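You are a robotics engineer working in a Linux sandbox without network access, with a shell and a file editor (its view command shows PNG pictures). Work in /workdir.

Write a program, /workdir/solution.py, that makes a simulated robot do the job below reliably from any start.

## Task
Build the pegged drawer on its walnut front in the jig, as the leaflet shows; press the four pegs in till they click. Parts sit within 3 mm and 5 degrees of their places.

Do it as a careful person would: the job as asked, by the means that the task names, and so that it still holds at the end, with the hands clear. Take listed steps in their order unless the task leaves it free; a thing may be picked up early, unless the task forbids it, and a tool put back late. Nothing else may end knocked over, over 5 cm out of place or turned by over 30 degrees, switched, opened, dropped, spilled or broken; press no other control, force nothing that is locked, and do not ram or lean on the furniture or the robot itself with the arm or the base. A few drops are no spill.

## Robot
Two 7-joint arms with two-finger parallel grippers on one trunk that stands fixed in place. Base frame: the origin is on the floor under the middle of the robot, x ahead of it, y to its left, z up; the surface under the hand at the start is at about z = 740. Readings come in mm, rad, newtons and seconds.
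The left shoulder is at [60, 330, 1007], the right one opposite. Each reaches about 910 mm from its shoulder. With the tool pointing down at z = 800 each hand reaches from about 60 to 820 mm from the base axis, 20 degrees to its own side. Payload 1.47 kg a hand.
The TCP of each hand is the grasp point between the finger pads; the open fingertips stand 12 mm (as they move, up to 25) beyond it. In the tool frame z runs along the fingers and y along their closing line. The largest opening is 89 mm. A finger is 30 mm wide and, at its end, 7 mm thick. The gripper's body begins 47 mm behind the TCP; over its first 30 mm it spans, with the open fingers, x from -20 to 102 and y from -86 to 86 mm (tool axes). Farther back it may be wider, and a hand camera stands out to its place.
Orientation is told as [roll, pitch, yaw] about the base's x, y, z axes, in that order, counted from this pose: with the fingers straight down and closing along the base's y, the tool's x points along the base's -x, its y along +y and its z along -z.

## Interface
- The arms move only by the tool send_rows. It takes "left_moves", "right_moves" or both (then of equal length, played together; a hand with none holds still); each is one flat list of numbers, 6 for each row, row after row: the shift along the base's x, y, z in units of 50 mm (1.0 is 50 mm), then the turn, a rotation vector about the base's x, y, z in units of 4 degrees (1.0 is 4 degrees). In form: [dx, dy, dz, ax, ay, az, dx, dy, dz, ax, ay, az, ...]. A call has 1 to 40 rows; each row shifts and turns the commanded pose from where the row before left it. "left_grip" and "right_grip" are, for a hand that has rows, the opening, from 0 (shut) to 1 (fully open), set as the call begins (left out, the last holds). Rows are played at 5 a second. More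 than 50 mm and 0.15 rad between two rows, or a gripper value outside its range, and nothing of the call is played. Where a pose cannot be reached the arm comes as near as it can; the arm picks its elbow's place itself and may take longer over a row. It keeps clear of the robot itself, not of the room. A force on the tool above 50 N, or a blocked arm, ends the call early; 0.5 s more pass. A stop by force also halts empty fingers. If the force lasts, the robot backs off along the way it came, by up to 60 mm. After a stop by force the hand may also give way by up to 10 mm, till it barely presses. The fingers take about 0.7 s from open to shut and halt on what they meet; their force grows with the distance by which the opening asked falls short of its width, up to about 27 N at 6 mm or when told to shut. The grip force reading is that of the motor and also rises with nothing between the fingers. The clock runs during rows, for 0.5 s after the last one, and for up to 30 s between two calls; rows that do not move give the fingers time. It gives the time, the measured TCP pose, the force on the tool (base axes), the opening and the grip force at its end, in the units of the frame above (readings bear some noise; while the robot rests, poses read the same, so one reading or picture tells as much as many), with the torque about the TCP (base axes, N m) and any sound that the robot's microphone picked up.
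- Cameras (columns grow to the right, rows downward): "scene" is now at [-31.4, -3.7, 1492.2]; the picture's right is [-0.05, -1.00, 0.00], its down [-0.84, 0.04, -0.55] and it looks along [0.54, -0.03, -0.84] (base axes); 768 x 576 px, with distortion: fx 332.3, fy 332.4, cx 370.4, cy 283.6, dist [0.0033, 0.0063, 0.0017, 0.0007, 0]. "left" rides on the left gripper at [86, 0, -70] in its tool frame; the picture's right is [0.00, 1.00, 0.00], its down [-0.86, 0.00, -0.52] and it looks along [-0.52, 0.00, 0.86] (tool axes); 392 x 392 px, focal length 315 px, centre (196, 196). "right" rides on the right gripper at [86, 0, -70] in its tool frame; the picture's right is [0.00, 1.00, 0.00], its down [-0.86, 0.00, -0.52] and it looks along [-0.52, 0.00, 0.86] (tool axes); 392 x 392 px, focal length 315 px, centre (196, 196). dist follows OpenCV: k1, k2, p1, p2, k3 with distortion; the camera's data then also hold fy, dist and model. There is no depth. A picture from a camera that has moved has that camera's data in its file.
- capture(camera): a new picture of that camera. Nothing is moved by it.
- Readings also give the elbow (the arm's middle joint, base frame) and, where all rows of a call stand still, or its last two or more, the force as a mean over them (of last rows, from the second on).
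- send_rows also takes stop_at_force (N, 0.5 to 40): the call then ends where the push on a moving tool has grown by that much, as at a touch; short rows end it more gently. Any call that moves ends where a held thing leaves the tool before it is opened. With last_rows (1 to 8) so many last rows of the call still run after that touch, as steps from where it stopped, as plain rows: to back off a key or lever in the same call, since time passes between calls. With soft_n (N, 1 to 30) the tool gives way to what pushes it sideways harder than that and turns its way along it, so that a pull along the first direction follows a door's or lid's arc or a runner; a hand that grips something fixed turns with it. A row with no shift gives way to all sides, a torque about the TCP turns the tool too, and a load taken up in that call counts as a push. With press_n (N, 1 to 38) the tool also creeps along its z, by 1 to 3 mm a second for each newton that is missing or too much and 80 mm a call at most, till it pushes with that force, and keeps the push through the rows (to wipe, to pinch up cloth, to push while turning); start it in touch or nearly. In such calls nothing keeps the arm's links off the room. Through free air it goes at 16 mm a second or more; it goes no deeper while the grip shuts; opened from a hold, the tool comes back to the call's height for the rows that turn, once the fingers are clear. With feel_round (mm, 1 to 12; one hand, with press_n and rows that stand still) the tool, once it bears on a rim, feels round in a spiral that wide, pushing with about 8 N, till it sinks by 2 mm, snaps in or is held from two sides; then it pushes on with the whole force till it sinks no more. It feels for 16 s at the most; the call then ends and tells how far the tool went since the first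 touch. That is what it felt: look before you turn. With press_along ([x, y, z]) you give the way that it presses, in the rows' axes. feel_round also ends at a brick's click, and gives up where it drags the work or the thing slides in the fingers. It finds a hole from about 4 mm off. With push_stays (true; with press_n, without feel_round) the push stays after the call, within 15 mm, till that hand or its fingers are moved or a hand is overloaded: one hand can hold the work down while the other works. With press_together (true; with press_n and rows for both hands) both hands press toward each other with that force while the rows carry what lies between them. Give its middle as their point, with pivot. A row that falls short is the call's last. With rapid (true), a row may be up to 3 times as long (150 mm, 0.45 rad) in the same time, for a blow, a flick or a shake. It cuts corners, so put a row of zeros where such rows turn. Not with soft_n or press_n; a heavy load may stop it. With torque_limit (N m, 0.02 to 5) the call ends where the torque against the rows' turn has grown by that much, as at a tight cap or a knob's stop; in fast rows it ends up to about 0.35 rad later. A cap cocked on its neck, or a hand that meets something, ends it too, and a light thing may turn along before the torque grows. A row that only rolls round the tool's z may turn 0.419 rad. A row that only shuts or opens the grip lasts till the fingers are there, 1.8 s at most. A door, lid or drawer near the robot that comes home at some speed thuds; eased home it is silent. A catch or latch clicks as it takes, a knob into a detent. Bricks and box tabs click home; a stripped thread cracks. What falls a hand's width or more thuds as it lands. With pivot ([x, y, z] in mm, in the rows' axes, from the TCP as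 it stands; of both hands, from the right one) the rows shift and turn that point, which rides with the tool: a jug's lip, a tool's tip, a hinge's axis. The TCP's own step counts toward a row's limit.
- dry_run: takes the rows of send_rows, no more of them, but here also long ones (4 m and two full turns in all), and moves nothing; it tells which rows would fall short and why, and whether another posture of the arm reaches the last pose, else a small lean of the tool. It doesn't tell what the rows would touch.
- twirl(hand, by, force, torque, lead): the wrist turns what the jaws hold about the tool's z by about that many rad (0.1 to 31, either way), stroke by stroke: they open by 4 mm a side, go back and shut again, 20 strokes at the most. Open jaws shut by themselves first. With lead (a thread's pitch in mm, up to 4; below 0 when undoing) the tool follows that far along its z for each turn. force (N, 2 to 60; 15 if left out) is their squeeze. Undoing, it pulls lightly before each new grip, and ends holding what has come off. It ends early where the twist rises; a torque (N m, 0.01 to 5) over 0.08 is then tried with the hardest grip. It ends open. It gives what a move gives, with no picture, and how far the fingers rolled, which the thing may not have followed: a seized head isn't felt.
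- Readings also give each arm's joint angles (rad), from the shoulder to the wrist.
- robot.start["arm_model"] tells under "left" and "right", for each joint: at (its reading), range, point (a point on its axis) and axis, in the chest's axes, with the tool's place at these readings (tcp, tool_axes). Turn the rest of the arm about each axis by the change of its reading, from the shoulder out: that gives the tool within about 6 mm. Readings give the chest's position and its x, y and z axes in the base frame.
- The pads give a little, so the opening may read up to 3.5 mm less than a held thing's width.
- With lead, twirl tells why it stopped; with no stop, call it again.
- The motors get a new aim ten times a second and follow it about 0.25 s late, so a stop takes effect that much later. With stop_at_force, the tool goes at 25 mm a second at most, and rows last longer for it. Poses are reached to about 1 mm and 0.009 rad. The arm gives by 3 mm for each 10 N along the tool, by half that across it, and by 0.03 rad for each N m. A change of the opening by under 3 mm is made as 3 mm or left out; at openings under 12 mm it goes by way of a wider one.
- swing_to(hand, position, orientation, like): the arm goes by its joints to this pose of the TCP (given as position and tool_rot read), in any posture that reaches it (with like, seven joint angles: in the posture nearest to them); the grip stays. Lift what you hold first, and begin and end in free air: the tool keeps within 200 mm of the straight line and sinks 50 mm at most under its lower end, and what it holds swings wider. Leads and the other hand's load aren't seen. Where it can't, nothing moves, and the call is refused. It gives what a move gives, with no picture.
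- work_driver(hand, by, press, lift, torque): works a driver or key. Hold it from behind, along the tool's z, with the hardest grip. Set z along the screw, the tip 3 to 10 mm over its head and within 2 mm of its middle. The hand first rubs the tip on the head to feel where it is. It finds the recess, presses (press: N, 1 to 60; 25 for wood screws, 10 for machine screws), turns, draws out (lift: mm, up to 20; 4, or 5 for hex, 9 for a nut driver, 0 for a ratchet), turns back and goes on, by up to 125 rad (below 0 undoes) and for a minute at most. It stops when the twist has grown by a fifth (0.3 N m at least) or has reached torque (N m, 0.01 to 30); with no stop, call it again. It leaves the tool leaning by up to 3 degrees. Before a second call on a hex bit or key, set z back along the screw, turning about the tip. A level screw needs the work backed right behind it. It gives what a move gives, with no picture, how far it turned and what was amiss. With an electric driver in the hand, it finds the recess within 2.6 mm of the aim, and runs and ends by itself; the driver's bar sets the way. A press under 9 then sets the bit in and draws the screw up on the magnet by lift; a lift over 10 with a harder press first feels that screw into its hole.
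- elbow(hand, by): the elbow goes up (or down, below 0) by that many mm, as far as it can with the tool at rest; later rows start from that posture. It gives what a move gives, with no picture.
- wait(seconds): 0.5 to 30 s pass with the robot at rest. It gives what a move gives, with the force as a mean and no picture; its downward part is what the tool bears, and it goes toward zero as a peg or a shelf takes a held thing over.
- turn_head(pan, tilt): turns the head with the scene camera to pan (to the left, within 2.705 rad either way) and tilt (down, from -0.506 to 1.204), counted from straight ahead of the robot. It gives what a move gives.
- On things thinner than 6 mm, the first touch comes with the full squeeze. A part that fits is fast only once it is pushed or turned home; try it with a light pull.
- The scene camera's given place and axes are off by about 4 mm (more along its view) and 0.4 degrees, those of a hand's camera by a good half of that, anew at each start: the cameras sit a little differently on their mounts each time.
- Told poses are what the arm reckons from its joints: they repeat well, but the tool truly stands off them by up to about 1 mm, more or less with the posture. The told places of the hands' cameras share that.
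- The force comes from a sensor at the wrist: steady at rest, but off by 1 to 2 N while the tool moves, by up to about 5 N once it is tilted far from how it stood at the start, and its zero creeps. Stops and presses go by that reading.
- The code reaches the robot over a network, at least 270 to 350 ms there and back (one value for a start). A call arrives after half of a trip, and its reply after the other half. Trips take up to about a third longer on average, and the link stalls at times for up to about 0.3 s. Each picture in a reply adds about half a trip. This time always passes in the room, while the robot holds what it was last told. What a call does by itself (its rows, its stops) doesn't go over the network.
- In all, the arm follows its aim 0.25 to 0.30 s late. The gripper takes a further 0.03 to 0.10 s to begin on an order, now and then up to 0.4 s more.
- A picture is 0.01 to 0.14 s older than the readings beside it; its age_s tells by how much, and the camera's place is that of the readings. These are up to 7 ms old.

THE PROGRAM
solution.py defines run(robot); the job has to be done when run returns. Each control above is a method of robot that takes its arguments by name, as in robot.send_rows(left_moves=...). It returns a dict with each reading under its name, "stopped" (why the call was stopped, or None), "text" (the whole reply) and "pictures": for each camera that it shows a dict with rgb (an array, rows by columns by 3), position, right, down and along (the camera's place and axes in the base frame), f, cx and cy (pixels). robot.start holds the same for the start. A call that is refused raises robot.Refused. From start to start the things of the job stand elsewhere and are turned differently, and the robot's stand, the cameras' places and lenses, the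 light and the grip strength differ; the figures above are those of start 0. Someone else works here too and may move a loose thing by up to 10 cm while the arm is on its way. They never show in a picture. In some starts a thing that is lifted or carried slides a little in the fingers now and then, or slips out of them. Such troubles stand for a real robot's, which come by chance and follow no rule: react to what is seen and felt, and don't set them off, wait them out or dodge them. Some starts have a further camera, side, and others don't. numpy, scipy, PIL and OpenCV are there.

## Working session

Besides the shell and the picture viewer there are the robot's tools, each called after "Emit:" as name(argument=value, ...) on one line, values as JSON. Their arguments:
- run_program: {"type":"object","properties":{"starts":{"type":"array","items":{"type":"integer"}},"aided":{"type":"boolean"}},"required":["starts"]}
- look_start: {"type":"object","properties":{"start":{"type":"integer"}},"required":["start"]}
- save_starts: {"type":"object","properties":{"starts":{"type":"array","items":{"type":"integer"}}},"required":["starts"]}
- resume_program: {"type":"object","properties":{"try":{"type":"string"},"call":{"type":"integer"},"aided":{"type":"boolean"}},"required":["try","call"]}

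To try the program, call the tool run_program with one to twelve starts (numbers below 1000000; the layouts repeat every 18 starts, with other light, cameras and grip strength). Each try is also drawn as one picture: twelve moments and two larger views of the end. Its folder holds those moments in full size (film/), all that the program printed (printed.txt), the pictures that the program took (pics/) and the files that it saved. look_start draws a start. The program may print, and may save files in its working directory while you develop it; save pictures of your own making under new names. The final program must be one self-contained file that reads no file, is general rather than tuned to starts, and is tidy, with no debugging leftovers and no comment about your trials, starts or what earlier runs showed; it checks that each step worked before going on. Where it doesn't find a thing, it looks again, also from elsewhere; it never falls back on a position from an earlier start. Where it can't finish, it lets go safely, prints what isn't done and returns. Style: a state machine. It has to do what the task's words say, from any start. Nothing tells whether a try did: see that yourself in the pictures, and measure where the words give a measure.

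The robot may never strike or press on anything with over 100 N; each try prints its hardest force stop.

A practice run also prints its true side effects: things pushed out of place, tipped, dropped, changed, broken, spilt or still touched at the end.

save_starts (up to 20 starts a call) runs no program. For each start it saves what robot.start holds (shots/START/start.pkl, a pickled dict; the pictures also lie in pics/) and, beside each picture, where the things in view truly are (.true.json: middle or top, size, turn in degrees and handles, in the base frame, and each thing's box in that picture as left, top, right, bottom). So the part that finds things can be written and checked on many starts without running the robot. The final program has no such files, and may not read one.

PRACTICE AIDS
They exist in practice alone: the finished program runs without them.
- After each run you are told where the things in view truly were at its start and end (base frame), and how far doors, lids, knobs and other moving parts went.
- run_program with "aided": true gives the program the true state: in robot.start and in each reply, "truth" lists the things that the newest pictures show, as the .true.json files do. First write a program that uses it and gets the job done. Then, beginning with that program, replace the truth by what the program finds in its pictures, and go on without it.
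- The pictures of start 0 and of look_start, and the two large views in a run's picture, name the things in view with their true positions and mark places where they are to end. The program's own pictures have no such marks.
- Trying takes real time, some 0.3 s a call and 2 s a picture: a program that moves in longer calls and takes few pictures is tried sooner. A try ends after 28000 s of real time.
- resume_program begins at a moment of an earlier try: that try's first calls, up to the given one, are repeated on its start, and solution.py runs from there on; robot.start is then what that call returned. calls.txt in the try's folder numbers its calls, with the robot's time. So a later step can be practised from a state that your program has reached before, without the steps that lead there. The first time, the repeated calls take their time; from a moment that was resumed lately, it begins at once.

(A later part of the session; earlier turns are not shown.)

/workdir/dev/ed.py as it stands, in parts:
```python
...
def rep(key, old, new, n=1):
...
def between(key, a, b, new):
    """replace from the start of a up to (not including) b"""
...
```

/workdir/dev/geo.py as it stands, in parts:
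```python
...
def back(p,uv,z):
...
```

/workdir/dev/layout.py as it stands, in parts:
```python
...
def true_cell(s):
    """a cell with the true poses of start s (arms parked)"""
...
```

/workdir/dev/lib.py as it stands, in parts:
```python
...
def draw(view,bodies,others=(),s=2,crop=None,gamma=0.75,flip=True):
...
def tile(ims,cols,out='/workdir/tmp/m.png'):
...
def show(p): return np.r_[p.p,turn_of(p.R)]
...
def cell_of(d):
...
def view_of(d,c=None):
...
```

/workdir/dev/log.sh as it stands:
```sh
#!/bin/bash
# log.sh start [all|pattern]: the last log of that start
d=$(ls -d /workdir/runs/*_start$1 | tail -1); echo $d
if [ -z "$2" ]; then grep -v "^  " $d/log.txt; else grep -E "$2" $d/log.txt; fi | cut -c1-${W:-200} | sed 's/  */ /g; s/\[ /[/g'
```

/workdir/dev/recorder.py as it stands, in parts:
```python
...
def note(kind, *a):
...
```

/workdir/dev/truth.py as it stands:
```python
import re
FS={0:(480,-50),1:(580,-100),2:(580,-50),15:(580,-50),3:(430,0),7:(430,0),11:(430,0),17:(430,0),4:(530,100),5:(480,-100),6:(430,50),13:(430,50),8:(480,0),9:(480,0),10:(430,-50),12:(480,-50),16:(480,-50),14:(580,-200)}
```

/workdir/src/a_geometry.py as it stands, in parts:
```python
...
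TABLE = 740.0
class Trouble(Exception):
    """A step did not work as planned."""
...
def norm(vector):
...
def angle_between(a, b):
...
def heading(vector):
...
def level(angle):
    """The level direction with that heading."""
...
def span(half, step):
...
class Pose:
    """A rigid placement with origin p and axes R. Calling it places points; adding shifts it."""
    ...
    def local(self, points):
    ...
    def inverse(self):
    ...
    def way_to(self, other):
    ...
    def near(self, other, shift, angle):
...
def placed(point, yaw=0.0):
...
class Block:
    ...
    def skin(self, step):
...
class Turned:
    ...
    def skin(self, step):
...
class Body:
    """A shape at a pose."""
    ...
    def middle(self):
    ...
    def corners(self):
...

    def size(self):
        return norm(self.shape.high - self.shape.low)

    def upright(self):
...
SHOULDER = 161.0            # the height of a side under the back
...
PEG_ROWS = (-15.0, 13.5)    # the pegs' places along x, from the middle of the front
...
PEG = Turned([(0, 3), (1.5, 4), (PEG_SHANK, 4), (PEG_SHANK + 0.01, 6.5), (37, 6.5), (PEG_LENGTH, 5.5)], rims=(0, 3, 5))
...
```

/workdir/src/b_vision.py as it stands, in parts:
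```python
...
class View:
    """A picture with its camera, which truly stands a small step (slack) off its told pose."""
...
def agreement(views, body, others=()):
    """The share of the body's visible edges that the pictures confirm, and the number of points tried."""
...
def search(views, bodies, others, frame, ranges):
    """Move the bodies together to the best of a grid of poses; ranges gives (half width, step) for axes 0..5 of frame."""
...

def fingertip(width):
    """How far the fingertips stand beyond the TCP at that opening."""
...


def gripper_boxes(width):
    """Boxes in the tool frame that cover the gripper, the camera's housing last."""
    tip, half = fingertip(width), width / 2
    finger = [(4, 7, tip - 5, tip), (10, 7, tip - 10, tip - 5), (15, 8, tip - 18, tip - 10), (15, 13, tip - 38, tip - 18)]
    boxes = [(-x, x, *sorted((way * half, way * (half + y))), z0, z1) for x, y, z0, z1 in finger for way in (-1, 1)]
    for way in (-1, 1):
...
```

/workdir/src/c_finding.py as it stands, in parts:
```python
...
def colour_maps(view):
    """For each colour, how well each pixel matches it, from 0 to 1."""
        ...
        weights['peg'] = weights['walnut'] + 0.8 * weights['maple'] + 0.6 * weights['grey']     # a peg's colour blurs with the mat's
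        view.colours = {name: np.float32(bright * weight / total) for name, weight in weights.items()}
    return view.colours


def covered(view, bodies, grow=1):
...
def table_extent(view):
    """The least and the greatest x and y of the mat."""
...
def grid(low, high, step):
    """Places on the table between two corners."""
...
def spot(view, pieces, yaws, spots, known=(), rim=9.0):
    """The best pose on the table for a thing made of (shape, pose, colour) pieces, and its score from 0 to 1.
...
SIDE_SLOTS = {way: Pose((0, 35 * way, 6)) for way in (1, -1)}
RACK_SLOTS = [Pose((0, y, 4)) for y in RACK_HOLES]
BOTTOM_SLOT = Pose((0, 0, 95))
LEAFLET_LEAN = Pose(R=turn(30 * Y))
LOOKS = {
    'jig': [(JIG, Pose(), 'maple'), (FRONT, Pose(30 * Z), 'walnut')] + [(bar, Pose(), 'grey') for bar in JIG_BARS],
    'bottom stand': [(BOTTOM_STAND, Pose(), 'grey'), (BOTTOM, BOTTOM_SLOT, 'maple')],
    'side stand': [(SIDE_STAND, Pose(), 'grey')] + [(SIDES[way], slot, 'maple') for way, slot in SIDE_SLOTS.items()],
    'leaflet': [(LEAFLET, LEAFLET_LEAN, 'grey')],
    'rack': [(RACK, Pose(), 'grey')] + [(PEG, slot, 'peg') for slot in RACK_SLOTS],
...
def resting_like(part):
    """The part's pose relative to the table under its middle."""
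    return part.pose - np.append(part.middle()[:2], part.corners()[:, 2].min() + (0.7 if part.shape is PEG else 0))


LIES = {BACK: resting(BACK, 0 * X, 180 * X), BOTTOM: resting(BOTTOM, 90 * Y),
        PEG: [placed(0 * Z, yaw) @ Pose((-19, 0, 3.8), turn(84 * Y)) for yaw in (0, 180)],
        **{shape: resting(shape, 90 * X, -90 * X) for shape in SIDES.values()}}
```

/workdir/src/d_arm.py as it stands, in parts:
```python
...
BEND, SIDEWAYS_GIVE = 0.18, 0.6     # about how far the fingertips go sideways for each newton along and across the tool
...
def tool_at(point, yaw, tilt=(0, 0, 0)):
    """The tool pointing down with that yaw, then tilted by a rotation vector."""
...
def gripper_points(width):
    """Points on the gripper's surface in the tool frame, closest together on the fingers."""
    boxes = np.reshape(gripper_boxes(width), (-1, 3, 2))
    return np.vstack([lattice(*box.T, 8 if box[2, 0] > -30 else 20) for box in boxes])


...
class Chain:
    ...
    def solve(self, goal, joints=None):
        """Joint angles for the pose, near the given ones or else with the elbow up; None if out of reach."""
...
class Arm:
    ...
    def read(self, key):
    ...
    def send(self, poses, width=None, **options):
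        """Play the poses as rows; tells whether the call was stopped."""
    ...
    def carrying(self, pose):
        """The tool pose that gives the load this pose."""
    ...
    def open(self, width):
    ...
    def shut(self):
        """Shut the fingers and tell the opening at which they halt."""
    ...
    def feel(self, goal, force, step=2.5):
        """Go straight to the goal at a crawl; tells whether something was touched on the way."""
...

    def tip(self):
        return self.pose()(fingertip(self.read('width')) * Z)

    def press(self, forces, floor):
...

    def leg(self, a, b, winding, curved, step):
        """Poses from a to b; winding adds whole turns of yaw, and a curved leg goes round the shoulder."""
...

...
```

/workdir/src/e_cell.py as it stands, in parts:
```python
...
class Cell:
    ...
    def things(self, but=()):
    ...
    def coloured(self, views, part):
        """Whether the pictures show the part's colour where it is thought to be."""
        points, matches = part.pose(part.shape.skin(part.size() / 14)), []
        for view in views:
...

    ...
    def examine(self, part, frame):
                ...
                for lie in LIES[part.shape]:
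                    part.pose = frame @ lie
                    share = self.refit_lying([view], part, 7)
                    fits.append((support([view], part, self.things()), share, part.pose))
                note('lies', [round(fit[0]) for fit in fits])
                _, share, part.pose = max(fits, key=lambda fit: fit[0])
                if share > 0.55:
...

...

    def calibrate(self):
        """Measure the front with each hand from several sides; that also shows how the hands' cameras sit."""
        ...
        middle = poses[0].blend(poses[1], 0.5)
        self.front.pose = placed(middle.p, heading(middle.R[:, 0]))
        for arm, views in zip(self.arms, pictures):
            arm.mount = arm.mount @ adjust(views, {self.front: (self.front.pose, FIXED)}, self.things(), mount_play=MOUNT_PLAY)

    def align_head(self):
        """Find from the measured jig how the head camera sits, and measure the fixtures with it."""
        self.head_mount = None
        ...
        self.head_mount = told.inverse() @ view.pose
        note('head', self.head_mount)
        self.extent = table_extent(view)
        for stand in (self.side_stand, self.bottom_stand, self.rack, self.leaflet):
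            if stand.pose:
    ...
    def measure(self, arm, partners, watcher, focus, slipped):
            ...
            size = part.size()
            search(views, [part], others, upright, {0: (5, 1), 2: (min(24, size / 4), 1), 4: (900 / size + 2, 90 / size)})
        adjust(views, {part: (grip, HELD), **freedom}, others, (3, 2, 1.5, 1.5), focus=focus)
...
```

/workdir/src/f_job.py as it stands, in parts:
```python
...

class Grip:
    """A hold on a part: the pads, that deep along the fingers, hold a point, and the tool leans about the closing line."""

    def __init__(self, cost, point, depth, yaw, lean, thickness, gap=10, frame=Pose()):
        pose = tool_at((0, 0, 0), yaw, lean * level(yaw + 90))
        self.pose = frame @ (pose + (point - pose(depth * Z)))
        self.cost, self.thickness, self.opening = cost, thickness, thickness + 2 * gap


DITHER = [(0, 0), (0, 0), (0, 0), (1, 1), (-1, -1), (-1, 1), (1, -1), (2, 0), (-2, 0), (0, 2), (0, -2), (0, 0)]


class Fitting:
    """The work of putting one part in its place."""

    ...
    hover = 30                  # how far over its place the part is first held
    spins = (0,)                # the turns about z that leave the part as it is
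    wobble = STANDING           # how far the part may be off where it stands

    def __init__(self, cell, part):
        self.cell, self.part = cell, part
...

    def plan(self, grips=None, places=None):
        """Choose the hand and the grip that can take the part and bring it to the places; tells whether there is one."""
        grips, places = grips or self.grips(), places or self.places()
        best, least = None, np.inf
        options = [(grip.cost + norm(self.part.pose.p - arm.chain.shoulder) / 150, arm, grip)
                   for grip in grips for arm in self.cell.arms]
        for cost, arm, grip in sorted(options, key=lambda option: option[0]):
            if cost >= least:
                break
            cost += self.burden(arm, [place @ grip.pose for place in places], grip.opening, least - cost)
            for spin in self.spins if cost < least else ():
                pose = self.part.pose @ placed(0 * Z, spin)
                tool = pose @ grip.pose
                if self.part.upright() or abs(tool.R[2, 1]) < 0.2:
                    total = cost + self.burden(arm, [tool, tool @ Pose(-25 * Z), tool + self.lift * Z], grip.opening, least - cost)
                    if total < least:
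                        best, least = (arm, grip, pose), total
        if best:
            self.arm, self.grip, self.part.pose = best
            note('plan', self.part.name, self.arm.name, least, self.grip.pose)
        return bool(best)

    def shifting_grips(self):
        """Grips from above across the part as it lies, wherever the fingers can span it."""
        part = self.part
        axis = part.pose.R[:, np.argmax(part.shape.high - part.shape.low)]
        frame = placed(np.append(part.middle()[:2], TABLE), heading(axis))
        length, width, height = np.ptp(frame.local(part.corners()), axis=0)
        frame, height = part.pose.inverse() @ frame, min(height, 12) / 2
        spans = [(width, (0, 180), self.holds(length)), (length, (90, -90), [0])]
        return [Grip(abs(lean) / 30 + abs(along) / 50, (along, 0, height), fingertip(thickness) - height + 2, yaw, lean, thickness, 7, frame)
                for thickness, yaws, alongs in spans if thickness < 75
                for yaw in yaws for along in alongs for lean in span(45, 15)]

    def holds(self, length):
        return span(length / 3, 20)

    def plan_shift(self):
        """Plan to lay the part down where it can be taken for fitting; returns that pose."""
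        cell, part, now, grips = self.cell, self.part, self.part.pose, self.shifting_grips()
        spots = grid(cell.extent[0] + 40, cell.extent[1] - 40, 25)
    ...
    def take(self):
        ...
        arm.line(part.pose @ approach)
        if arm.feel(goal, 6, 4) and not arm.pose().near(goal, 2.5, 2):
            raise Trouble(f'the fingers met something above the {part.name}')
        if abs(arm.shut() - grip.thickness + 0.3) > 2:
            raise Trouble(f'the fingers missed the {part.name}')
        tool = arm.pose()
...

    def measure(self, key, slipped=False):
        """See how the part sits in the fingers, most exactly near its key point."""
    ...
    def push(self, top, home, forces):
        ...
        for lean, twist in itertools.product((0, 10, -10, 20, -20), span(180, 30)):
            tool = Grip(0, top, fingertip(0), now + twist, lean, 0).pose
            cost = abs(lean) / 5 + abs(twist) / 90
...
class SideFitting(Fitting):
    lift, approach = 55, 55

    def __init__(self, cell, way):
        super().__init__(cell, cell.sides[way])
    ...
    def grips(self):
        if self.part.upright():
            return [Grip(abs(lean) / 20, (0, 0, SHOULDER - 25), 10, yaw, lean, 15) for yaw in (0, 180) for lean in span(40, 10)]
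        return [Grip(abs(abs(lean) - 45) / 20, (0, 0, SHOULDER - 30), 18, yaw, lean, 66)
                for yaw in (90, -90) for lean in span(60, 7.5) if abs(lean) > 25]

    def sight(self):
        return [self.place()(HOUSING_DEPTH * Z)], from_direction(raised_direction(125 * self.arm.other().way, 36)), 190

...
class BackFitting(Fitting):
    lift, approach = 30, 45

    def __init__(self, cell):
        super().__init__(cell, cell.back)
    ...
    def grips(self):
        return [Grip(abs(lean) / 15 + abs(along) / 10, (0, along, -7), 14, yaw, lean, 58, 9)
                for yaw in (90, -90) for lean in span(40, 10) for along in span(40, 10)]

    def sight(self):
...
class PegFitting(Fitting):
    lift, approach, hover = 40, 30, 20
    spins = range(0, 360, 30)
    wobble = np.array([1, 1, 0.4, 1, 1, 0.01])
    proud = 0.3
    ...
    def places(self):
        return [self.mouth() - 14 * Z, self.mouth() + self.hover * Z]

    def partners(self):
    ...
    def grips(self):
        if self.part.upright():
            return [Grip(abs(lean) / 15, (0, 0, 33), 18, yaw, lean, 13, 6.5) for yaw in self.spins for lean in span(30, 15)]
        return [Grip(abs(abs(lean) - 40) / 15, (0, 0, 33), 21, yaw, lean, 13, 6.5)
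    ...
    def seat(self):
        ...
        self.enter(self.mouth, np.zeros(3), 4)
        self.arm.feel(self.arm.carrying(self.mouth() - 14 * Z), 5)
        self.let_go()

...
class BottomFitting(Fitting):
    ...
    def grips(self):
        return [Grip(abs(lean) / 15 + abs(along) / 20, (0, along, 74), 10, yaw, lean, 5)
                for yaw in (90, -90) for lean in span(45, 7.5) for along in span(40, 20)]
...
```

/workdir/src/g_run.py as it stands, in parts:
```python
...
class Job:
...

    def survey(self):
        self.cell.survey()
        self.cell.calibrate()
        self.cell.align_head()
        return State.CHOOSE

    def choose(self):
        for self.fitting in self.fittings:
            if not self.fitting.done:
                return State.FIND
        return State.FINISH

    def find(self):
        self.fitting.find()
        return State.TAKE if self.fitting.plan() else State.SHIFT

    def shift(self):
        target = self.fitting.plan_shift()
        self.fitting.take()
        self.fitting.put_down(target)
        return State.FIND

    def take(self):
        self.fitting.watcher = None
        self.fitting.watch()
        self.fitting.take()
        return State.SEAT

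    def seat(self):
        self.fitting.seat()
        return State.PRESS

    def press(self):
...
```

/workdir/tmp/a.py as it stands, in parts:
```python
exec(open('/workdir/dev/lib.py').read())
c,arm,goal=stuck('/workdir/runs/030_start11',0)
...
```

View /workdir/start0/pics/000_scene.png

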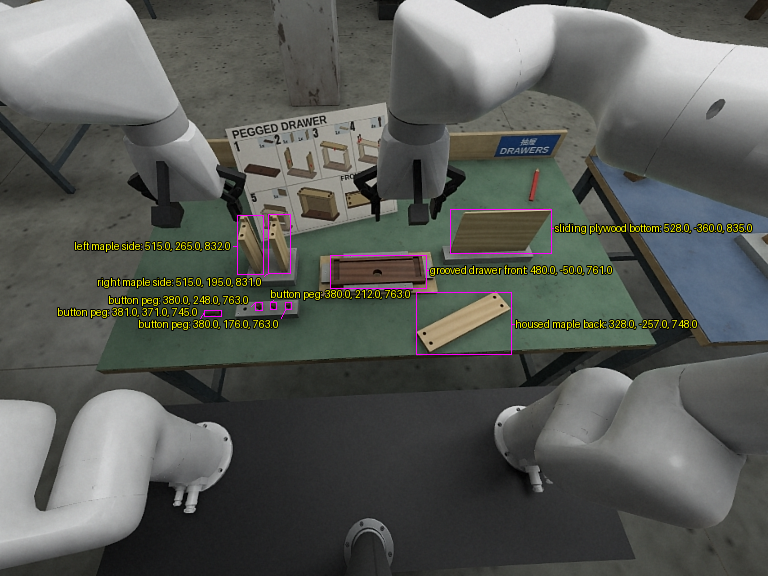

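```bash
cd /workdir && cp -r src tmp/src_030 && python3 - <<'E'
import sys; sys.path.insert(0,'/workdir/dev')
from ed import *
rep('b','''def gripper_boxes(width):
    """Boxes in the tool frame that cover the gripper, the camera's housing last."""
    tip, half = fingertip(width), width / 2
    finger = [(4, 7, tip - 5, tip), (10, 7, tip - 10, tip - 5), (15, 8, tip - 18, tip - 10), (15, 13, tip - 38, tip - 18)]
''','''def gripper_boxes(width, tapered=True):
    """Boxes in the tool frame that cover the gripper, the camera's housing last."""
    tip, half = fingertip(width), width / 2
    finger = [(4, 7, tip - 5, tip), (10, 7, tip - 10, tip - 5)] if tapered else [(FINGER / 2, 7, tip - 10, tip)]
    finger += [(FINGER / 2, 8, tip - 18, tip - 10), (FINGER / 2, 13, tip - 38, tip - 18)]
''')
rep('b','''def fingertip(width):''','''FINGER = 30.0   # a finger's width


def fingertip(width):''')
rep('d','np.reshape(gripper_boxes(width), (-1, 3, 2))','np.reshape(gripper_boxes(width, tapered=False), (-1, 3, 2))')
between('f','class Grip:','DITHER =','''class Grip:
    """A hold on a part. In the given frame the pads hold a point, the tool leans about its closing line,
    and the fingers' lowest corners reach that far below the point."""

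    def __init__(self, cost, point, reach, yaw, lean, thickness, gap=10, frame=Pose()):
        pose = tool_at((0, 0, 0), yaw, lean * level(yaw + 90))
        across, _, along = -pose.R[2]
        inset = min(FINGER, reach / max(abs(across), 1e-6)) / 2
        pad = (np.sign(across) * (FINGER / 2 - inset), 0, fingertip(thickness) - (reach - inset * abs(across)) / along)
        self.pose = frame @ (pose + (point - pose(pad)))
        self.cost, self.thickness, self.opening = cost, thickness, thickness + 2 * gap


''')
between('f','    def plan(self','    def plan_shift','''    def plan(self, grips=None, places=None):
        """Choose the hand and the grip that can take the part and bring it to the places; tells whether there is one."""
        spins = [placed(0 * Z, spin) for spin in ((0,) if places else self.spins)]
        grips, places = grips or self.grips(), places or self.places()
        best, least = None, np.inf
        options = [(grip.cost + norm(self.part.pose.p - arm.chain.shoulder) / 150 + angle_between(hold.R[:, 2], -Z) / 30, arm, grip)
                   for grip in grips for hold in [places[0] @ grip.pose] for arm in self.cell.arms if hold.R[2, 2] < -0.4]
        for cost, arm, grip in sorted(options, key=lambda option: option[0]):
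            if cost >= least:
                break
            tool = self.part.pose @ grip.pose
            cost += self.burden(arm, [tool, tool @ Pose(-25 * Z), tool + self.lift * Z], grip.opening, least - cost)
            for spin in spins if cost < least else ():
                total = cost + norm(tool.way_to(places[0] @ spin @ grip.pose)[1]) / 360
                total += self.burden(arm, [place @ spin @ grip.pose for place in places], grip.opening, least - total)
                if total < least:
                    best, least = (arm, grip, spin), total
        if best:
            self.arm, self.grip, spin = best
            self.part.pose, self.grip.pose = self.part.pose @ spin.inverse(), spin @ self.grip.pose
            note('plan', self.part.name, self.arm.name, least, self.grip.pose)
        return bool(best)

    def lying_grips(self, lengthwise=False):
        """Grips from above across the part as it lies, and from end to end if so asked and the fingers can span it."""
        part = self.part
        axis = part.pose.R[:, np.argmax(part.shape.high - part.shape.low)]
        frame = placed(np.append(part.middle()[:2], max(TABLE, part.corners()[:, 2].min())), heading(axis))
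        length, width, height = np.ptp(frame.local(part.corners()), axis=0)
        frame, height = part.pose.inverse() @ frame, min(height, part.shape.thickness()) / 2
        spans = [(width, (0, 180), self.holds)] + [(length, (90, -90), [0])] * lengthwise
        return [Grip(abs(lean) / 30 + abs(along - alongs[0]) / 15, (along, 0, height), height - 1.2, yaw, lean, thickness, self.gap, frame)
                for thickness, yaws, alongs in spans if thickness < 75
                for yaw in yaws for along in alongs for lean in span(60, 10)]

''')
rep('f','self.part.pose, self.shifting_grips()','self.part.pose, self.lying_grips(lengthwise=True)')
rep('f','''    spins = (0,)                # the turns about z that leave the part as it is
''','''    spins = (0,)                # the turns about z that leave the part as it is
    holds = (0,)                # where along its length, from its middle, it may be held when it lies; the best first
    gap = 9                     # how far the open fingers then stand off it
''')
between('f','''        if self.part.upright():
            return [Grip(abs(lean) / 20, (0, 0, SHOULDER''','''    def sight(self):
        return [self.place()(HOUSING''','''        if self.part.upright():
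            return [Grip(abs(lean) / 60, (0, 0, SHOULDER - 25), 15, yaw, lean, 15) for yaw in (0, 180) for lean in span(40, 10)]
        return self.lying_grips()

''')
rep('f','''    lift, approach = 55, 55
''','''    lift, approach = 55, 55
    holds = (45, 60, 30, 15, 0)
''')
rep('f','''    lift, approach = 30, 45
''','''    lift, approach = 30, 45
    holds = (0, 10, -10, 20, -20, 30, -30, 45, -45, 60, -60)
''')
rep('f','''        return [Grip(abs(lean) / 15 + abs(along) / 10, (0, along, -7), 14, yaw, lean, 58, 9)
                for yaw in (90, -90) for lean in span(40, 10) for along in span(40, 10)]
''','''        return self.lying_grips()
''')
between('f','''            return [Grip(abs(lean) / 15, (0, 0, 33), 18''','''    def sight(self):
        closing''','''            return [Grip(abs(lean) / 30, (0, 0, 33), 6.7, yaw, lean, 13, self.gap) for yaw in self.spins for lean in span(30, 15)]
        return self.lying_grips()

''')
rep('f','''    spins = range(0, 360, 30)
''','''    spins, holds, gap = range(0, 360, 30), (14,), 6.5
''')
rep('f','''        return [self.mouth() - 14 * Z, self.mouth() + self.hover * Z]
''','''        return [self.mouth() - 8 * Z, self.mouth() + self.hover * Z]
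''')
rep('f','''        self.arm.feel(self.arm.carrying(self.mouth() - 14 * Z), 5)
''','''        room = self.arm.carrying(self.mouth())(gripper_points(13))[:, 2].min() - self.mouth().p[2]
        self.arm.feel(self.arm.carrying(self.mouth() - np.clip(room - 2, 7, 14) * Z), 5)
''')
rep('f','Grip(0, top, fingertip(0), now + twist, lean, 0).pose','Grip(0, top, 0, now + twist, lean, 0).pose')
rep('f','''Grip(abs(lean) / 15 + abs(along) / 20, (0, along, 74), 10, yaw, lean, 5)''','''Grip(abs(lean) / 30 + abs(along) / 20, (0, along, 74), 15, yaw, lean, 5)''')
rep('f','''        if arm.feel(goal, 6, 4) and not arm.pose().near(goal, 2.5, 2):
            raise Trouble(f'the fingers met something above the {part.name}')
        if abs(arm.shut() - grip.thickness + 0.3) > 2:
            raise''','''        blocked = arm.feel(goal, 6, 4) and not arm.pose().near(goal, 2.5, 2)
        if blocked or abs(arm.shut() - grip.thickness + 0.3) > 2:
            self.let_go()
            raise''')
E
grep -n "Grip(0, top" -B4 -A14 src/f_job.py
```

```text
208-        """Press a point down with shut fingers toward the height home; tells whether it snapped or got there."""
209-        arm, least = self.arm, np.inf
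210-        now = tilt_and_yaw(arm.pose())[1]
211-        for lean, twist in itertools.product((0, 10, -10, 20, -20), span(180, 30)):
212:            tool = Grip(0, top, 0, now + twist, lean, 0).pose
213-            cost = abs(lean) / 5 + abs(twist) / 90
214-            cost += self.burden(arm, [tool + 15 * Z, tool + (home - top[2]) * Z], 0, least - cost)
215-            if cost < least:
216-                pose, least = tool, cost
217-        if least == np.inf:
218-            raise Trouble(f'the {arm.name} hand cannot get at the {self.part.name} to press it')
219-        arm.travel(pose + 15 * Z, 0)
220-        snapped, left = False, -np.inf
221-        if arm.feel(pose + (home - top[2] - 6) * Z, 4, 3):
222-            snapped, left = arm.press(forces, home - 3), arm.tip()[2] - home
223-        arm.send(arm.straight(arm.aim + 30 * Z, 10))
224-        arm.aim = arm.pose()
225-        note('pushed', self.part.name, snapped, left)
226-        return -4 < left < (2.5 if snapped else self.proud)
```

```bash
cd /workdir && python3 - <<'E'
import sys; sys.path.insert(0,'/workdir/dev')
from ed import *
rep('a','''    def size(self):
''','''    def skin(self):
        return self.pose(self.shape.skin(self.size() / 14))

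    def size(self):
''')
rep('c','''part.corners()[:, 2].min() + (0.7 if part.shape is PEG else 0))''','''part.skin()[:, 2].min())''')
rep('e','''points, matches = part.pose(part.shape.skin(part.size() / 14)), []''','''points, matches = part.skin(), []''')
between('f','''        frame = placed(np.append(part.middle()[:2], max(TABLE''','''                for thickness, yaws''','''        frame = placed(np.append(part.middle()[:2], max(TABLE, part.skin()[:, 2].min())), heading(axis))
        length, width, height = np.ptp(frame.local(part.skin()), axis=0)
        frame, reach = part.pose.inverse() @ frame, min(height / 2, 15)
        spans = [(width, (0, 180), self.holds)] + [(length, (90, -90), [0])] * lengthwise
        return [Grip(abs(lean) / 30 + abs(along - alongs[0]) / 15, (along, 0, height - reach), reach - 1.2,
                     yaw, lean, thickness, self.gap, frame)
''')
between('d','''    def tip(self):''','''    def leg(self''','''    def press(self, contact, forces, floor):
        """Press down with a point of the fingers, with each force in turn, till a snap is heard or it is below floor.

        Tells whether it snapped. The arm bends outward under the load; each stage steers against that,
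        so as not to drag the work along.
        """
        start, unloaded = self.pose()(contact), np.array(self.read('wrist_force'))
        guess = BEND * level(heading(start - self.chain.shoulder))
        bend, steered = guess, np.zeros(3)

        def stage(force):
            nonlocal bend, steered
            self.send([self.aim + share * (-bend * force - steered) for share in (0.3, 0.6, 0.85, 1, 1)],
                      press_n=float(force), press_along=[0, 0, -1])
            steered, load = -bend * force, self.read('wrist_force') - unloaded
            drift = (self.pose()(contact) - start - steered - SIDEWAYS_GIVE * load) * (1, 1, 0)
            bend = (drift * load[2] + guess * 25) / (load[2] ** 2 + 25)
            note('press', force, self.pose()(contact) - start, load, bend, self.pose()(contact)[2] - floor, self.cell.reading.get('heard'))
            return self.cell.reading.get('heard') is not None

        for force in forces:
            snapped = stage(force)
            if snapped or self.pose()(contact)[2] < floor:
                break
        for force in np.arange(force - 8, 2, -8):
            stage(force)
        stage(2)
        return snapped

''')
rep('f','''            snapped, left = arm.press(forces, home - 3), arm.tip()[2] - home
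''','''            snapped, left = arm.press(pose.local(top), forces, home - 3), arm.pose()(pose.local(top))[2] - home
''')
E
grep -n "tip()" src/*.py; cat > tmp/t_plan.py <<'E'
exec(open('/workdir/dev/lib.py').read()); exec(open('/workdir/dev/layout.py').read())
import time
def desc(f,pl):
    t=f.part.pose@f.grip.pose; u=pl@f.grip.pose
    return '%s pick %.0f place %.0f'%(f.arm.name[0],angle_between(t.R[:,2],-Z),angle_between(u.R[:,2],-Z))
for s in map(int,sys.argv[1:]):
    t0=time.time()
    c,ly=true_cell(s); out=[]
    fs=[SideFitting(c,-1),SideFitting(c,1),BackFitting(c)]+[PegFitting(c,p,w,r) for p,(r,w) in zip(c.pegs,itertools.product(PEG_ROWS,(-1,1)))]+[BottomFitting(c)]
    for a in c.arms: 
        q=a.chain.solve(a.home); 
    for k,f in enumerate(fs):
        if isinstance(f,PegFitting):
            f.part.pose=c.rack.pose@RACK_SLOTS[k-3]
            if k==6 and ly: 
                f.part.pose=placed([*ly[0]['centre'][:2],740],ly[0]['yaw']+90)@LIES[PEG][0]
        if f.part.pose is None: out.append('?'); f.part.pose=f.place(); continue
        if f.plan(): out.append(desc(f,f.place()))
        else:
            try: tg=f.plan_shift(); d=desc(f,tg); f.part.pose=tg; f.plan(); out.append('SHIFT(%s) %s'%(d,desc(f,f.place())))
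            except Trouble as e: out.append('FAIL')
        f.part.pose=f.place()
    print(s,' | '.join(out),'%.0fs'%(time.time()-t0),flush=True)
E
(python3 tmp/t_plan.py 0 1 2 3 4 5 6 7 8 > tmp/p1.txt 2>&1 &  python3 tmp/t_plan.py 9 10 11 12 13 14 15 16 17 > tmp/p2.txt 2>&1; wait); cat tmp/p1.txt tmp/p2.txt | sed 's/pick //g; s/ place /\//g'
```

```text
0 l 0/0 | l 0/0 | r 0/0 | l 0/0 | l 0/0 | l 15/15 | l 30/54 | r 0/0 4s
1 r 20/20 | l 0/0 | r 0/0 | r 0/0 | l 0/0 | r 0/0 | l 0/0 | r 15/15 7s
2 l 20/20 | l 0/0 | r 0/0 | l 15/15 | l 0/0 | l 15/15 | l 20/64 | r 22/22 5s
3 l 0/0 | l 0/0 | r 10/10 | l 0/0 | l 0/0 | l 0/0 | l 0/0 | r 0/0 4s
4 l 0/0 | l 0/0 | r 0/0 | l 0/0 | l 0/0 | l 0/0 | l 20/64 | r 30/30 5s
5 l 10/10 | l 0/0 | r 0/0 | r 0/0 | l 0/0 | l 15/15 | l 0/0 | r 0/0 6s
6 l 0/0 | l 0/0 | l 0/0 | l 0/0 | l 0/0 | l 0/0 | SHIFT(r 30/30) l 30/54 | r 0/0 5s
7 l 0/0 | l 0/0 | r 0/0 | l 0/0 | l 0/0 | l 0/0 | l 20/64 | r 0/0 4s
8 l 0/0 | l 0/0 | l 0/0 | l 0/0 | l 0/0 | l 0/0 | r 50/34 | r 0/0 4s
9 l 0/0 | l 0/0 | r 0/0 | l 0/0 | l 0/0 | l 0/0 | l 20/64 | r 0/0 4s
10 l 0/0 | l 0/0 | r 0/0 | l 0/0 | l 0/0 | l 0/0 | l 0/0 | r 0/0 5s
11 l 0/0 | l 0/0 | r 10/10 | l 0/0 | l 0/0 | l 0/0 | SHIFT(r 0/0) r 20/64 | r 0/0 7s
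12 l 0/0 | l 0/0 | r 0/0 | l 0/0 | l 0/0 | l 15/15 | l 0/0 | r 0/0 5s
13 l 0/0 | l 0/0 | l 0/0 | l 0/0 | l 0/0 | l 0/0 | SHIFT(r 0/0) r 20/64 | r 0/0 7s
14 r 10/10 | l 10/10 | r 0/0 | r 0/0 | r 0/0 | r 0/0 | SHIFT(l 0/0) l 30/54 | r 0/0 6s
15 l 20/20 | l 0/0 | r 0/0 | l 15/15 | l 0/0 | l 15/15 | l 30/54 | r 22/22 5s
16 l 0/0 | l 0/0 | r 0/0 | l 0/0 | l 0/0 | l 15/15 | l 0/0 | r 0/0 4s
17 l 0/0 | l 0/0 | r 0/0 | l 0/0 | l 0/0 | l 0/0 | l 30/54 | r 0/0 4s
```

```bash
cd /workdir && python3 - <<'E'
import sys; sys.path.insert(0,'/workdir/dev')
from ed import *
rep('f','''        options = [(grip.cost + norm(self.part.pose.p - arm.chain.shoulder) / 150 + angle_between(hold.R[:, 2], -Z) / 30, arm, grip)
                   for grip in grips for hold in [places[0] @ grip.pose] for arm in self.cell.arms if hold.R[2, 2] < -0.4]
''','''        options = [(grip.cost + slant(self.part.pose @ grip.pose) + slant(places[0] @ grip.pose)
                    + norm(self.part.pose.p - arm.chain.shoulder) / 150, arm, grip) for grip in grips for arm in self.cell.arms]
''')
rep('f','''DITHER = [''','''def slant(tool):
    """A cost for not pointing straight down."""
    tilt = angle_between(tool.R[:, 2], -Z)
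    return tilt / 45 + (tilt / 45) ** 2 if tilt < 70 else np.inf


DITHER = [''')
rep('f','Grip(abs(lean) / 30 + abs(along - alongs[0]) / 15,','Grip(abs(along - alongs[0]) / 15,')
rep('f','Grip(abs(lean) / 60, (0, 0, SHOULDER','Grip(0, (0, 0, SHOULDER')
rep('f','Grip(abs(lean) / 30, (0, 0, 33)','Grip(0, (0, 0, 33)')
rep('f','Grip(abs(lean) / 30 + abs(along) / 20,','Grip(abs(along) / 20,')
E
(python3 tmp/t_plan.py 0 1 2 3 4 5 6 7 8 > tmp/p1.txt 2>&1 &  python3 tmp/t_plan.py 9 10 11 12 13 14 15 16 17 > tmp/p2.txt 2>&1; wait); cat tmp/p1.txt tmp/p2.txt | sed 's/pick //g; s/ place /\//g'; W=150 dev/log.sh 4 "pic |spot|refit|lies|head|TROUBLE" | head -70
```

```text
0 l 0/0 | l 0/0 | r 0/0 | l 0/0 | l 0/0 | l 15/15 | l 40/44 | r 0/0 4s
1 r 20/20 | l 0/0 | r 0/0 | r 0/0 | l 0/0 | r 0/0 | l 0/0 | r 15/15 6s
2 l 20/20 | l 0/0 | r 0/0 | l 15/15 | l 0/0 | l 15/15 | l 20/64 | r 22/22 5s
3 l 0/0 | l 0/0 | r 10/10 | l 0/0 | l 0/0 | l 0/0 | l 0/0 | r 0/0 5s
4 l 0/0 | l 0/0 | r 0/0 | l 0/0 | l 0/0 | l 0/0 | l 30/54 | r 22/22 5s
5 l 10/10 | l 0/0 | r 0/0 | r 0/0 | l 0/0 | l 15/15 | l 0/0 | r 0/0 5s
6 l 0/0 | l 0/0 | l 0/0 | l 0/0 | l 0/0 | l 0/0 | SHIFT(r 30/30) l 30/54 | r 0/0 6s
7 l 0/0 | l 0/0 | r 0/0 | l 0/0 | l 0/0 | l 0/0 | l 40/44 | r 0/0 5s
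8 l 0/0 | l 0/0 | l 0/0 | l 0/0 | l 0/0 | l 0/0 | r 50/34 | r 0/0 4s
9 l 0/0 | l 0/0 | r 0/0 | l 0/0 | l 0/0 | l 0/0 | l 40/44 | r 0/0 4s
10 l 0/0 | l 0/0 | r 10/10 | l 0/0 | l 0/0 | l 0/0 | l 0/0 | r 0/0 5s
11 l 0/0 | l 0/0 | r 10/10 | l 0/0 | l 0/0 | l 0/0 | SHIFT(r 0/0) r 40/44 | r 0/0 7s
12 l 0/0 | l 0/0 | r 0/0 | l 0/0 | l 0/0 | l 15/15 | l 0/0 | r 0/0 5s
13 l 0/0 | l 0/0 | l 0/0 | l 0/0 | l 0/0 | l 0/0 | SHIFT(r 0/0) r 30/54 | r 0/0 7s
14 r 10/10 | l 10/10 | r 0/0 | r 0/0 | r 0/0 | r 0/0 | SHIFT(l 0/0) l 30/54 | r 0/0 7s
15 l 20/20 | l 0/0 | r 0/0 | l 15/15 | l 0/0 | l 15/15 | l 30/54 | r 22/22 5s
16 l 0/0 | l 0/0 | r 0/0 | l 0/0 | l 0/0 | l 15/15 | l 0/0 | r 0/0 5s
17 l 0/0 | l 0/0 | r 10/10 | l 0/0 | l 0/0 | l 0/0 | l 30/54 | r 0/0 4s
/workdir/runs/030_start4
 pic 0 scene t=11
spot jig [522.77 95.99 740. 0. 0. 0. ] 0.68
spot bottom stand [572.77 -214.01 740. 0. 0. 0. ] 0.87
spot side stand [557.77 370.99 740. 0. 0. 0. ] 0.91
spot leaflet [664.77 256.99 740. 0. 0. 12. ] 0.82
spot rack [422.77 370.99 740. 0. 0. 0. ] 0.85
refit leaflet [680.95 249.66 739.74 -5.03 29.69 18.81] 0.78 170
 pic 1 left t=35
 pic 2 left t=42
 pic 3 left t=49
 pic 4 left t=56
 pic 5 right t=73
 pic 6 right t=80
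 pic 7 right t=86
 pic 8 right t=93
 pic 9 scene t=103
head [-7.39 -10.99 4.99 0.02 -0.02 0.2 ]
refit side stand [566.28 375.43 740. 0. -0. 0.12] 0.95 75
refit bottom stand [598.27 -209.27 740. -0. -0. 0.1 ] 0.86 73
refit rack [433.86 375.66 740. -0. -0. 0.05] 0.92 78
refit leaflet [696.77 260.81 739.74 -4.9 29.71 18.3 ] 0.69 190
 pic 10 left t=111
refit side stand [564.65 379.57 740.01 -0. -0. -0.14] 0.81 211
refit right side [563.75 345.42 746.12 -0.09 0.08 -0.33] 0.84 203
 pic 11 left t=130
refit right side [566.1 345.38 745.84 -0.02 -0.06 -0.01] 0.86 236
 pic 12 left t=146
 pic 13 right t=146
 pic 14 left t=152
 pic 15 right t=152
 pic 16 left t=157
 pic 17 right t=157
 pic 18 left t=163
 pic 19 right t=163
 pic 20 left t=172
refit side stand [565.25 378.92 740.01 -0. -0. 0.01] 0.82 209
refit left side [564.27 414.71 746.05 -0.24 -0.08 -0.56] 0.79 252
 pic 21 left t=192
refit left side [566.75 414.63 745.78 -0.22 -0.32 0.12] 0.71 235
 pic 22 left t=207
 pic 23 right t=207
 pic 24 left t=212
 pic 25 right t=212
 pic 26 left t=217
 pic 27 right t=217
 pic 28 left t=223
 pic 29 right t=223
 pic 30 scene t=237
spot back [735.25 -82.2 740. 0. 0. 152. ] 0.69
 pic 31 right t=248
spot back [745.25 -67.2 740. 0. 0. 152. ] 0.79
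refit back [741.54 -73.64 754.66 0.01 -0.02 151.15] 0.66 348
refit back [740.68 -75.1 754.66 0.02 0.01 -28.85] 0.67 346
refit back [740.39 -75.62 739.65 -44.84 -174.31 -0.02] 0.60 430
refit back [740.38 -75.65 739.68 -174.32 44.82 0.01] 0.57 439
lies [92, 97, 90, 81]
 pic 32 right t=262
refit back [739.03 -77.31 754.05 -0.04 0.02 -28.85] 0.92 334
 pic 33 right t=279
 pic 34 left t=279
 pic 35 right t=286
 pic 36 left t=286
 pic 37 right t=290
 pic 38 left t=290
 pic 39 right t=293
 pic 40 left t=293
 pic 41 right t=298
 pic 42 left t=298
 pic 43 right t=301
```

```bash
cd /workdir && cat > tmp/t_col.py <<'E'
exec(open('/workdir/dev/lib.py').read())
def cmap(v):
    m=colour_maps(v); pal={'mat':(0,120,0),'grey':(200,200,200),'maple':(0,220,255),'walnut':(0,60,150),'red':(0,0,255)}
    return np.uint8(sum(m[k][...,None]*np.array(c) for k,c in pal.items()).clip(0,255))
P=load(4); ims=[]
for i in (30,31,32):
    v=view_of(P[i]); a=np.uint8(v.image[:,:,::-1]); b=cmap(v)
    if P[i]['cam']=='scene': a=a[60:452,250:642]; b=b[60:452,250:642]
    ims+= [np.vstack([a,b])]
tile(ims,3)
v=view_of(P[31]); im=v.image
print((im>=253).mean((0,1)))
E
python3 tmp/t_col.py
```

```text
[0.09 0.05 0.01]
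```

View /workdir/tmp/m.png

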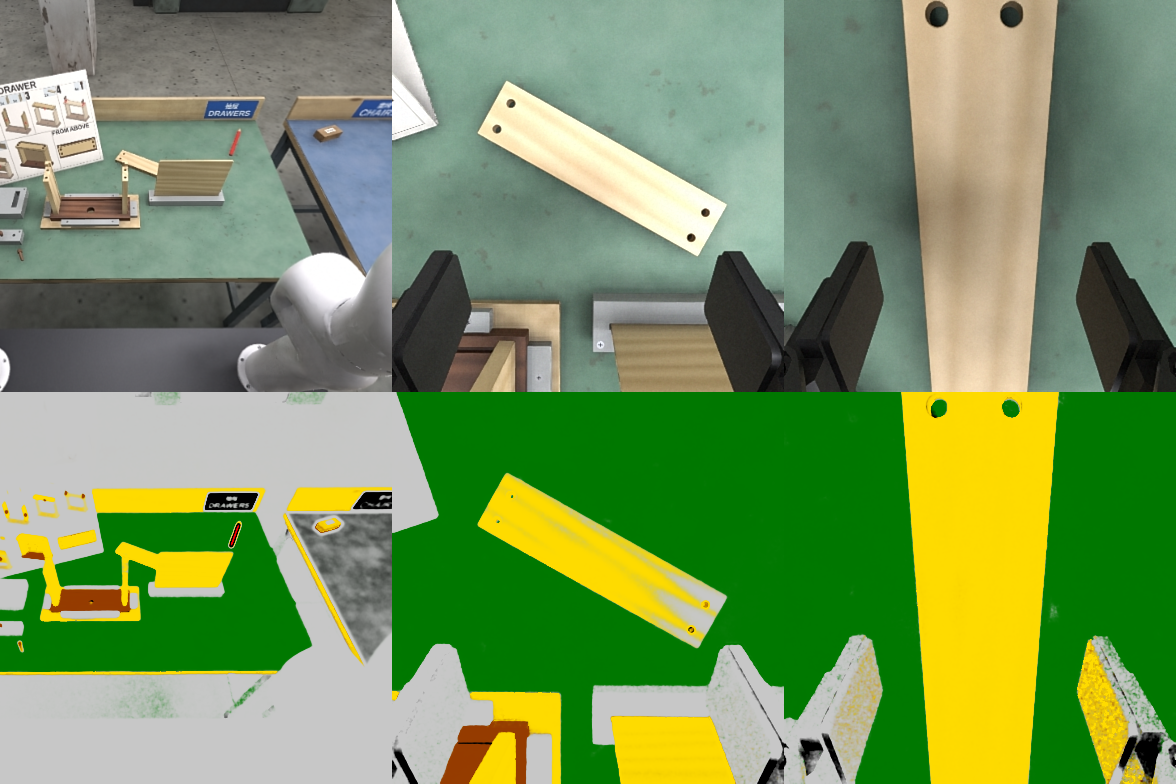

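```bash
cd /workdir && python3 - <<'E'
import sys; sys.path.insert(0,'/workdir/dev')
from ed import *
rep('c','''        view.colours = {name: np.float32(bright * weight / total) for name, weight in weights.items()}
''','''        view.colours = {name: np.float32(bright * weight / total) for name, weight in weights.items()}
        for name in ('maple', 'grey'):      # both look alike where they are overexposed
            view.colours[name][red > np.log(250)] = 1
''')
between('e','    def survey(self):','    def calibrate(self):','''    def survey(self):
        """Find the jig, the stands with their parts, the rack and the leaflet with the head camera; returns its last view."""
        found = {}
        for pan, tilt in ((0, 0.98), (0.4, 1.05), (-0.4, 1.05)):
            view = self.head_view(pan, tilt)
            if pan == 0:
                self.extent = table_extent(view)
            for name in LOOKS:
                if name not in found:
                    known = [Body(other, shape, pose @ place) for other, pose in found.items() for shape, place, _ in LOOKS[other]]
                    yaws, step = (span(30, 6), 12) if name == 'leaflet' else (span(15, 5), 5)
                    pose, score = spot(view, LOOKS[name], yaws, grid(*self.extent, step), known)
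                    note('spot', name, pose, score)
                    if score > 0.6:
                        found[name] = pose
            if len(found) == 5:
                break
        missing = {'jig', 'bottom stand', 'side stand', 'rack'} - set(found)
        if missing:
            raise Trouble(f'cannot find the {" or the ".join(sorted(missing))}')
        self.front.pose = self.front.rest or found['jig'] @ Pose(30 * Z)
        self.side_stand.pose, self.bottom_stand.pose, self.rack.pose = found['side stand'], found['bottom stand'], found['rack']
        self.bottom.pose = self.bottom_stand.pose @ BOTTOM_SLOT
        for way, side in self.sides.items():
            side.pose = self.side_stand.pose @ SIDE_SLOTS[way]
        for stand in (self.side_stand, self.bottom_stand, self.rack):
            self.refit_stand([view], stand, 7)
        if 'leaflet' in found:
            self.leaflet.pose = found['leaflet'] @ LEAFLET_LEAN
            self.refit([view], self.leaflet, 70, 10)

''')
rep('e','''leaflet with the head camera; returns its last view."""''','''leaflet with the head camera."""''')
rep('e','''        self.front.pose = placed(middle.p, heading(middle.R[:, 0]))
''','''        self.front.pose = self.front.rest = placed(middle.p, heading(middle.R[:, 0]))
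''')
between('e','''        note('head', self.head_mount)''','''    def measure(self''','''        note('head', self.head_mount)

''')
rep('e','''"""Find from the measured jig how the head camera sits, and measure the fixtures with it."""''','''"""Find from the measured jig how the head camera sits."""''')
rep('g','''        self.cell.align_head()
''','''        self.cell.align_head()
        self.cell.survey()
''')
rep('e','''                    part.pose = frame @ lie
                    share = self.refit_lying([view], part, 7)
''','''                    part.pose = frame @ lie
                    self.refit_lying([view], part, 7)
                    search([view], [part], self.things(), part.pose, {int(np.argmax(part.shape.high - part.shape.low)): (part.size() / 7, 1)})
                    share = self.refit_lying([view], part, 2)
''')
rep('e','{0: (5, 1), 2: (min(24, size / 4), 1)','{0: (max(5, size / 8), 1), 2: (min(24, size / 4), 1)')
E
cat > tmp/t_ex.py <<'E'
exec(open('/workdir/dev/lib.py').read())
def note(*a): 
    if a[0] in('refit','lies','spot'): print(a[0],*[show(x) if isinstance(x,Pose) else x for x in a[1:]])
P=load(4); d=P[31]; c=cell_of(d); v=view_of(d,c); c.back.pose=None
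c.hand_view=lambda *a,**k: v
import time; t=time.time()
print(c.examine(c.back,placed([735,-82,740],152)),show(c.back.pose),time.time()-t)
d=P[9]; c=cell_of(d); c.head_mount=cell_of(P[10]).head_mount; c.front.rest=c.front.pose; v=view_of(d,c); c.head_view=lambda *a:v
t=time.time(); c.survey(); print(time.time()-t)
E
python3 tmp/t_ex.py
```

```text
spot back [730. -97. 740.   0.   0. 152.] 0.9172735
refit back [729.2  -95.86 755.03   0.04  -0.01 151.15] 0.9941860465116279 344
refit back [729.25 -95.87 755.05   0.07  -0.02 151.15] 0.9941860465116279 344
refit back [729.19 -95.89 755.02   0.01   0.03 -28.86] 0.8746438746438746 351
refit back [729.23 -95.9  755.03   0.02   0.05 -28.86] 0.8746438746438746 351
refit back [ 729.16  -95.89  740.06  -44.84 -174.3    -0.02] 0.7922077922077922 385
refit back [ 729.19  -95.9   740.1   -44.84 -174.28   -0.04] 0.7922077922077922 385
refit back [ 729.19  -95.88  740.06 -174.32   44.84    0.03] 0.7525252525252525 396
refit back [ 729.11  -95.89  740.1  -174.31   44.83    0.06] 0.7544303797468355 395
lies [201, 164, 155, 141]
True [729.25 -95.87 755.05   0.07  -0.02 151.15] 2.3520894050598145
spot jig [535.25 102.8  740.     0.     0.     0.  ] 0.68489647
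spot bottom stand [ 590.25 -207.2   740.      0.      0.      0.  ] 0.8691029
spot side stand [570.25 377.8  740.     0.     0.     0.  ] 0.92840743
spot leaflet [701.25 239.8  740.     0.     0.    12.  ] 0.8315694
spot rack [435.25 377.8  740.     0.     0.     0.  ] 0.8463514
refit side stand [566.5  374.9  740.    -0.    -0.     0.06] 0.9466666666666667 75
refit bottom stand [ 599.33 -209.55  740.     -0.     -0.     -0.8 ] 0.8356164383561644 73
refit rack [434.57 377.25 740.    -0.    -0.     0.06] 0.925 80
refit leaflet [698.66 262.24 739.65  -4.89  29.73  18.23] 0.656084656084656 189
18.16016173362732
```

```bash
cd /workdir && python3 - <<'E'
exec(open('/workdir/dev/lib.py').read())
for f in glob.glob('/workdir/shots/4/pics/*scene*.true.json'):
    for t in json.load(open(f))['things']:
        if 'bottom' in t['name'] or 'front' in t['name']: print(t)
P=load(4); d=P[9]; c=cell_of(P[10]); v=view_of(d,c); v=View(d['pic'],c.head_mount)
ims=[]
for x in (578,599):
    c.bottom_stand.pose=Pose((x,-210,740)); c.bottom.pose=c.bottom_stand.pose@BOTTOM_SLOT
    ims.append(draw(v,[c.bottom,c.bottom_stand],c.things(),s=5,crop=(c.bottom.middle(),280)))
    print(agreement([v],c.bottom,c.things()),agreement([v],c.bottom_stand,c.things()))
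tile(ims,2)
E
```

```text
{'name': 'sliding plywood bottom', 'centre': [578.0, -210.0, 835.0], 'size': [211.0, 5.0, 178.0], 'yaw': -90.0, 'tilt': 1, 'foot_top_z': [746.0, 924.0], 'box': [409, 234, 490, 271]}
{'name': 'grooved drawer front', 'centre': [530.0, 100.0, 761.0], 'size': [250.0, 84.0, 18.0], 'yaw': -90.0, 'tilt': 0, 'foot_top_z': [752.0, 770.0], 'box': [305, 268, 385, 294]}
(np.float64(0.15), 40) (np.float64(0.8157894736842105), 76)
(np.float64(0.41025641025641024), 39) (np.float64(0.863013698630137), 73)
```

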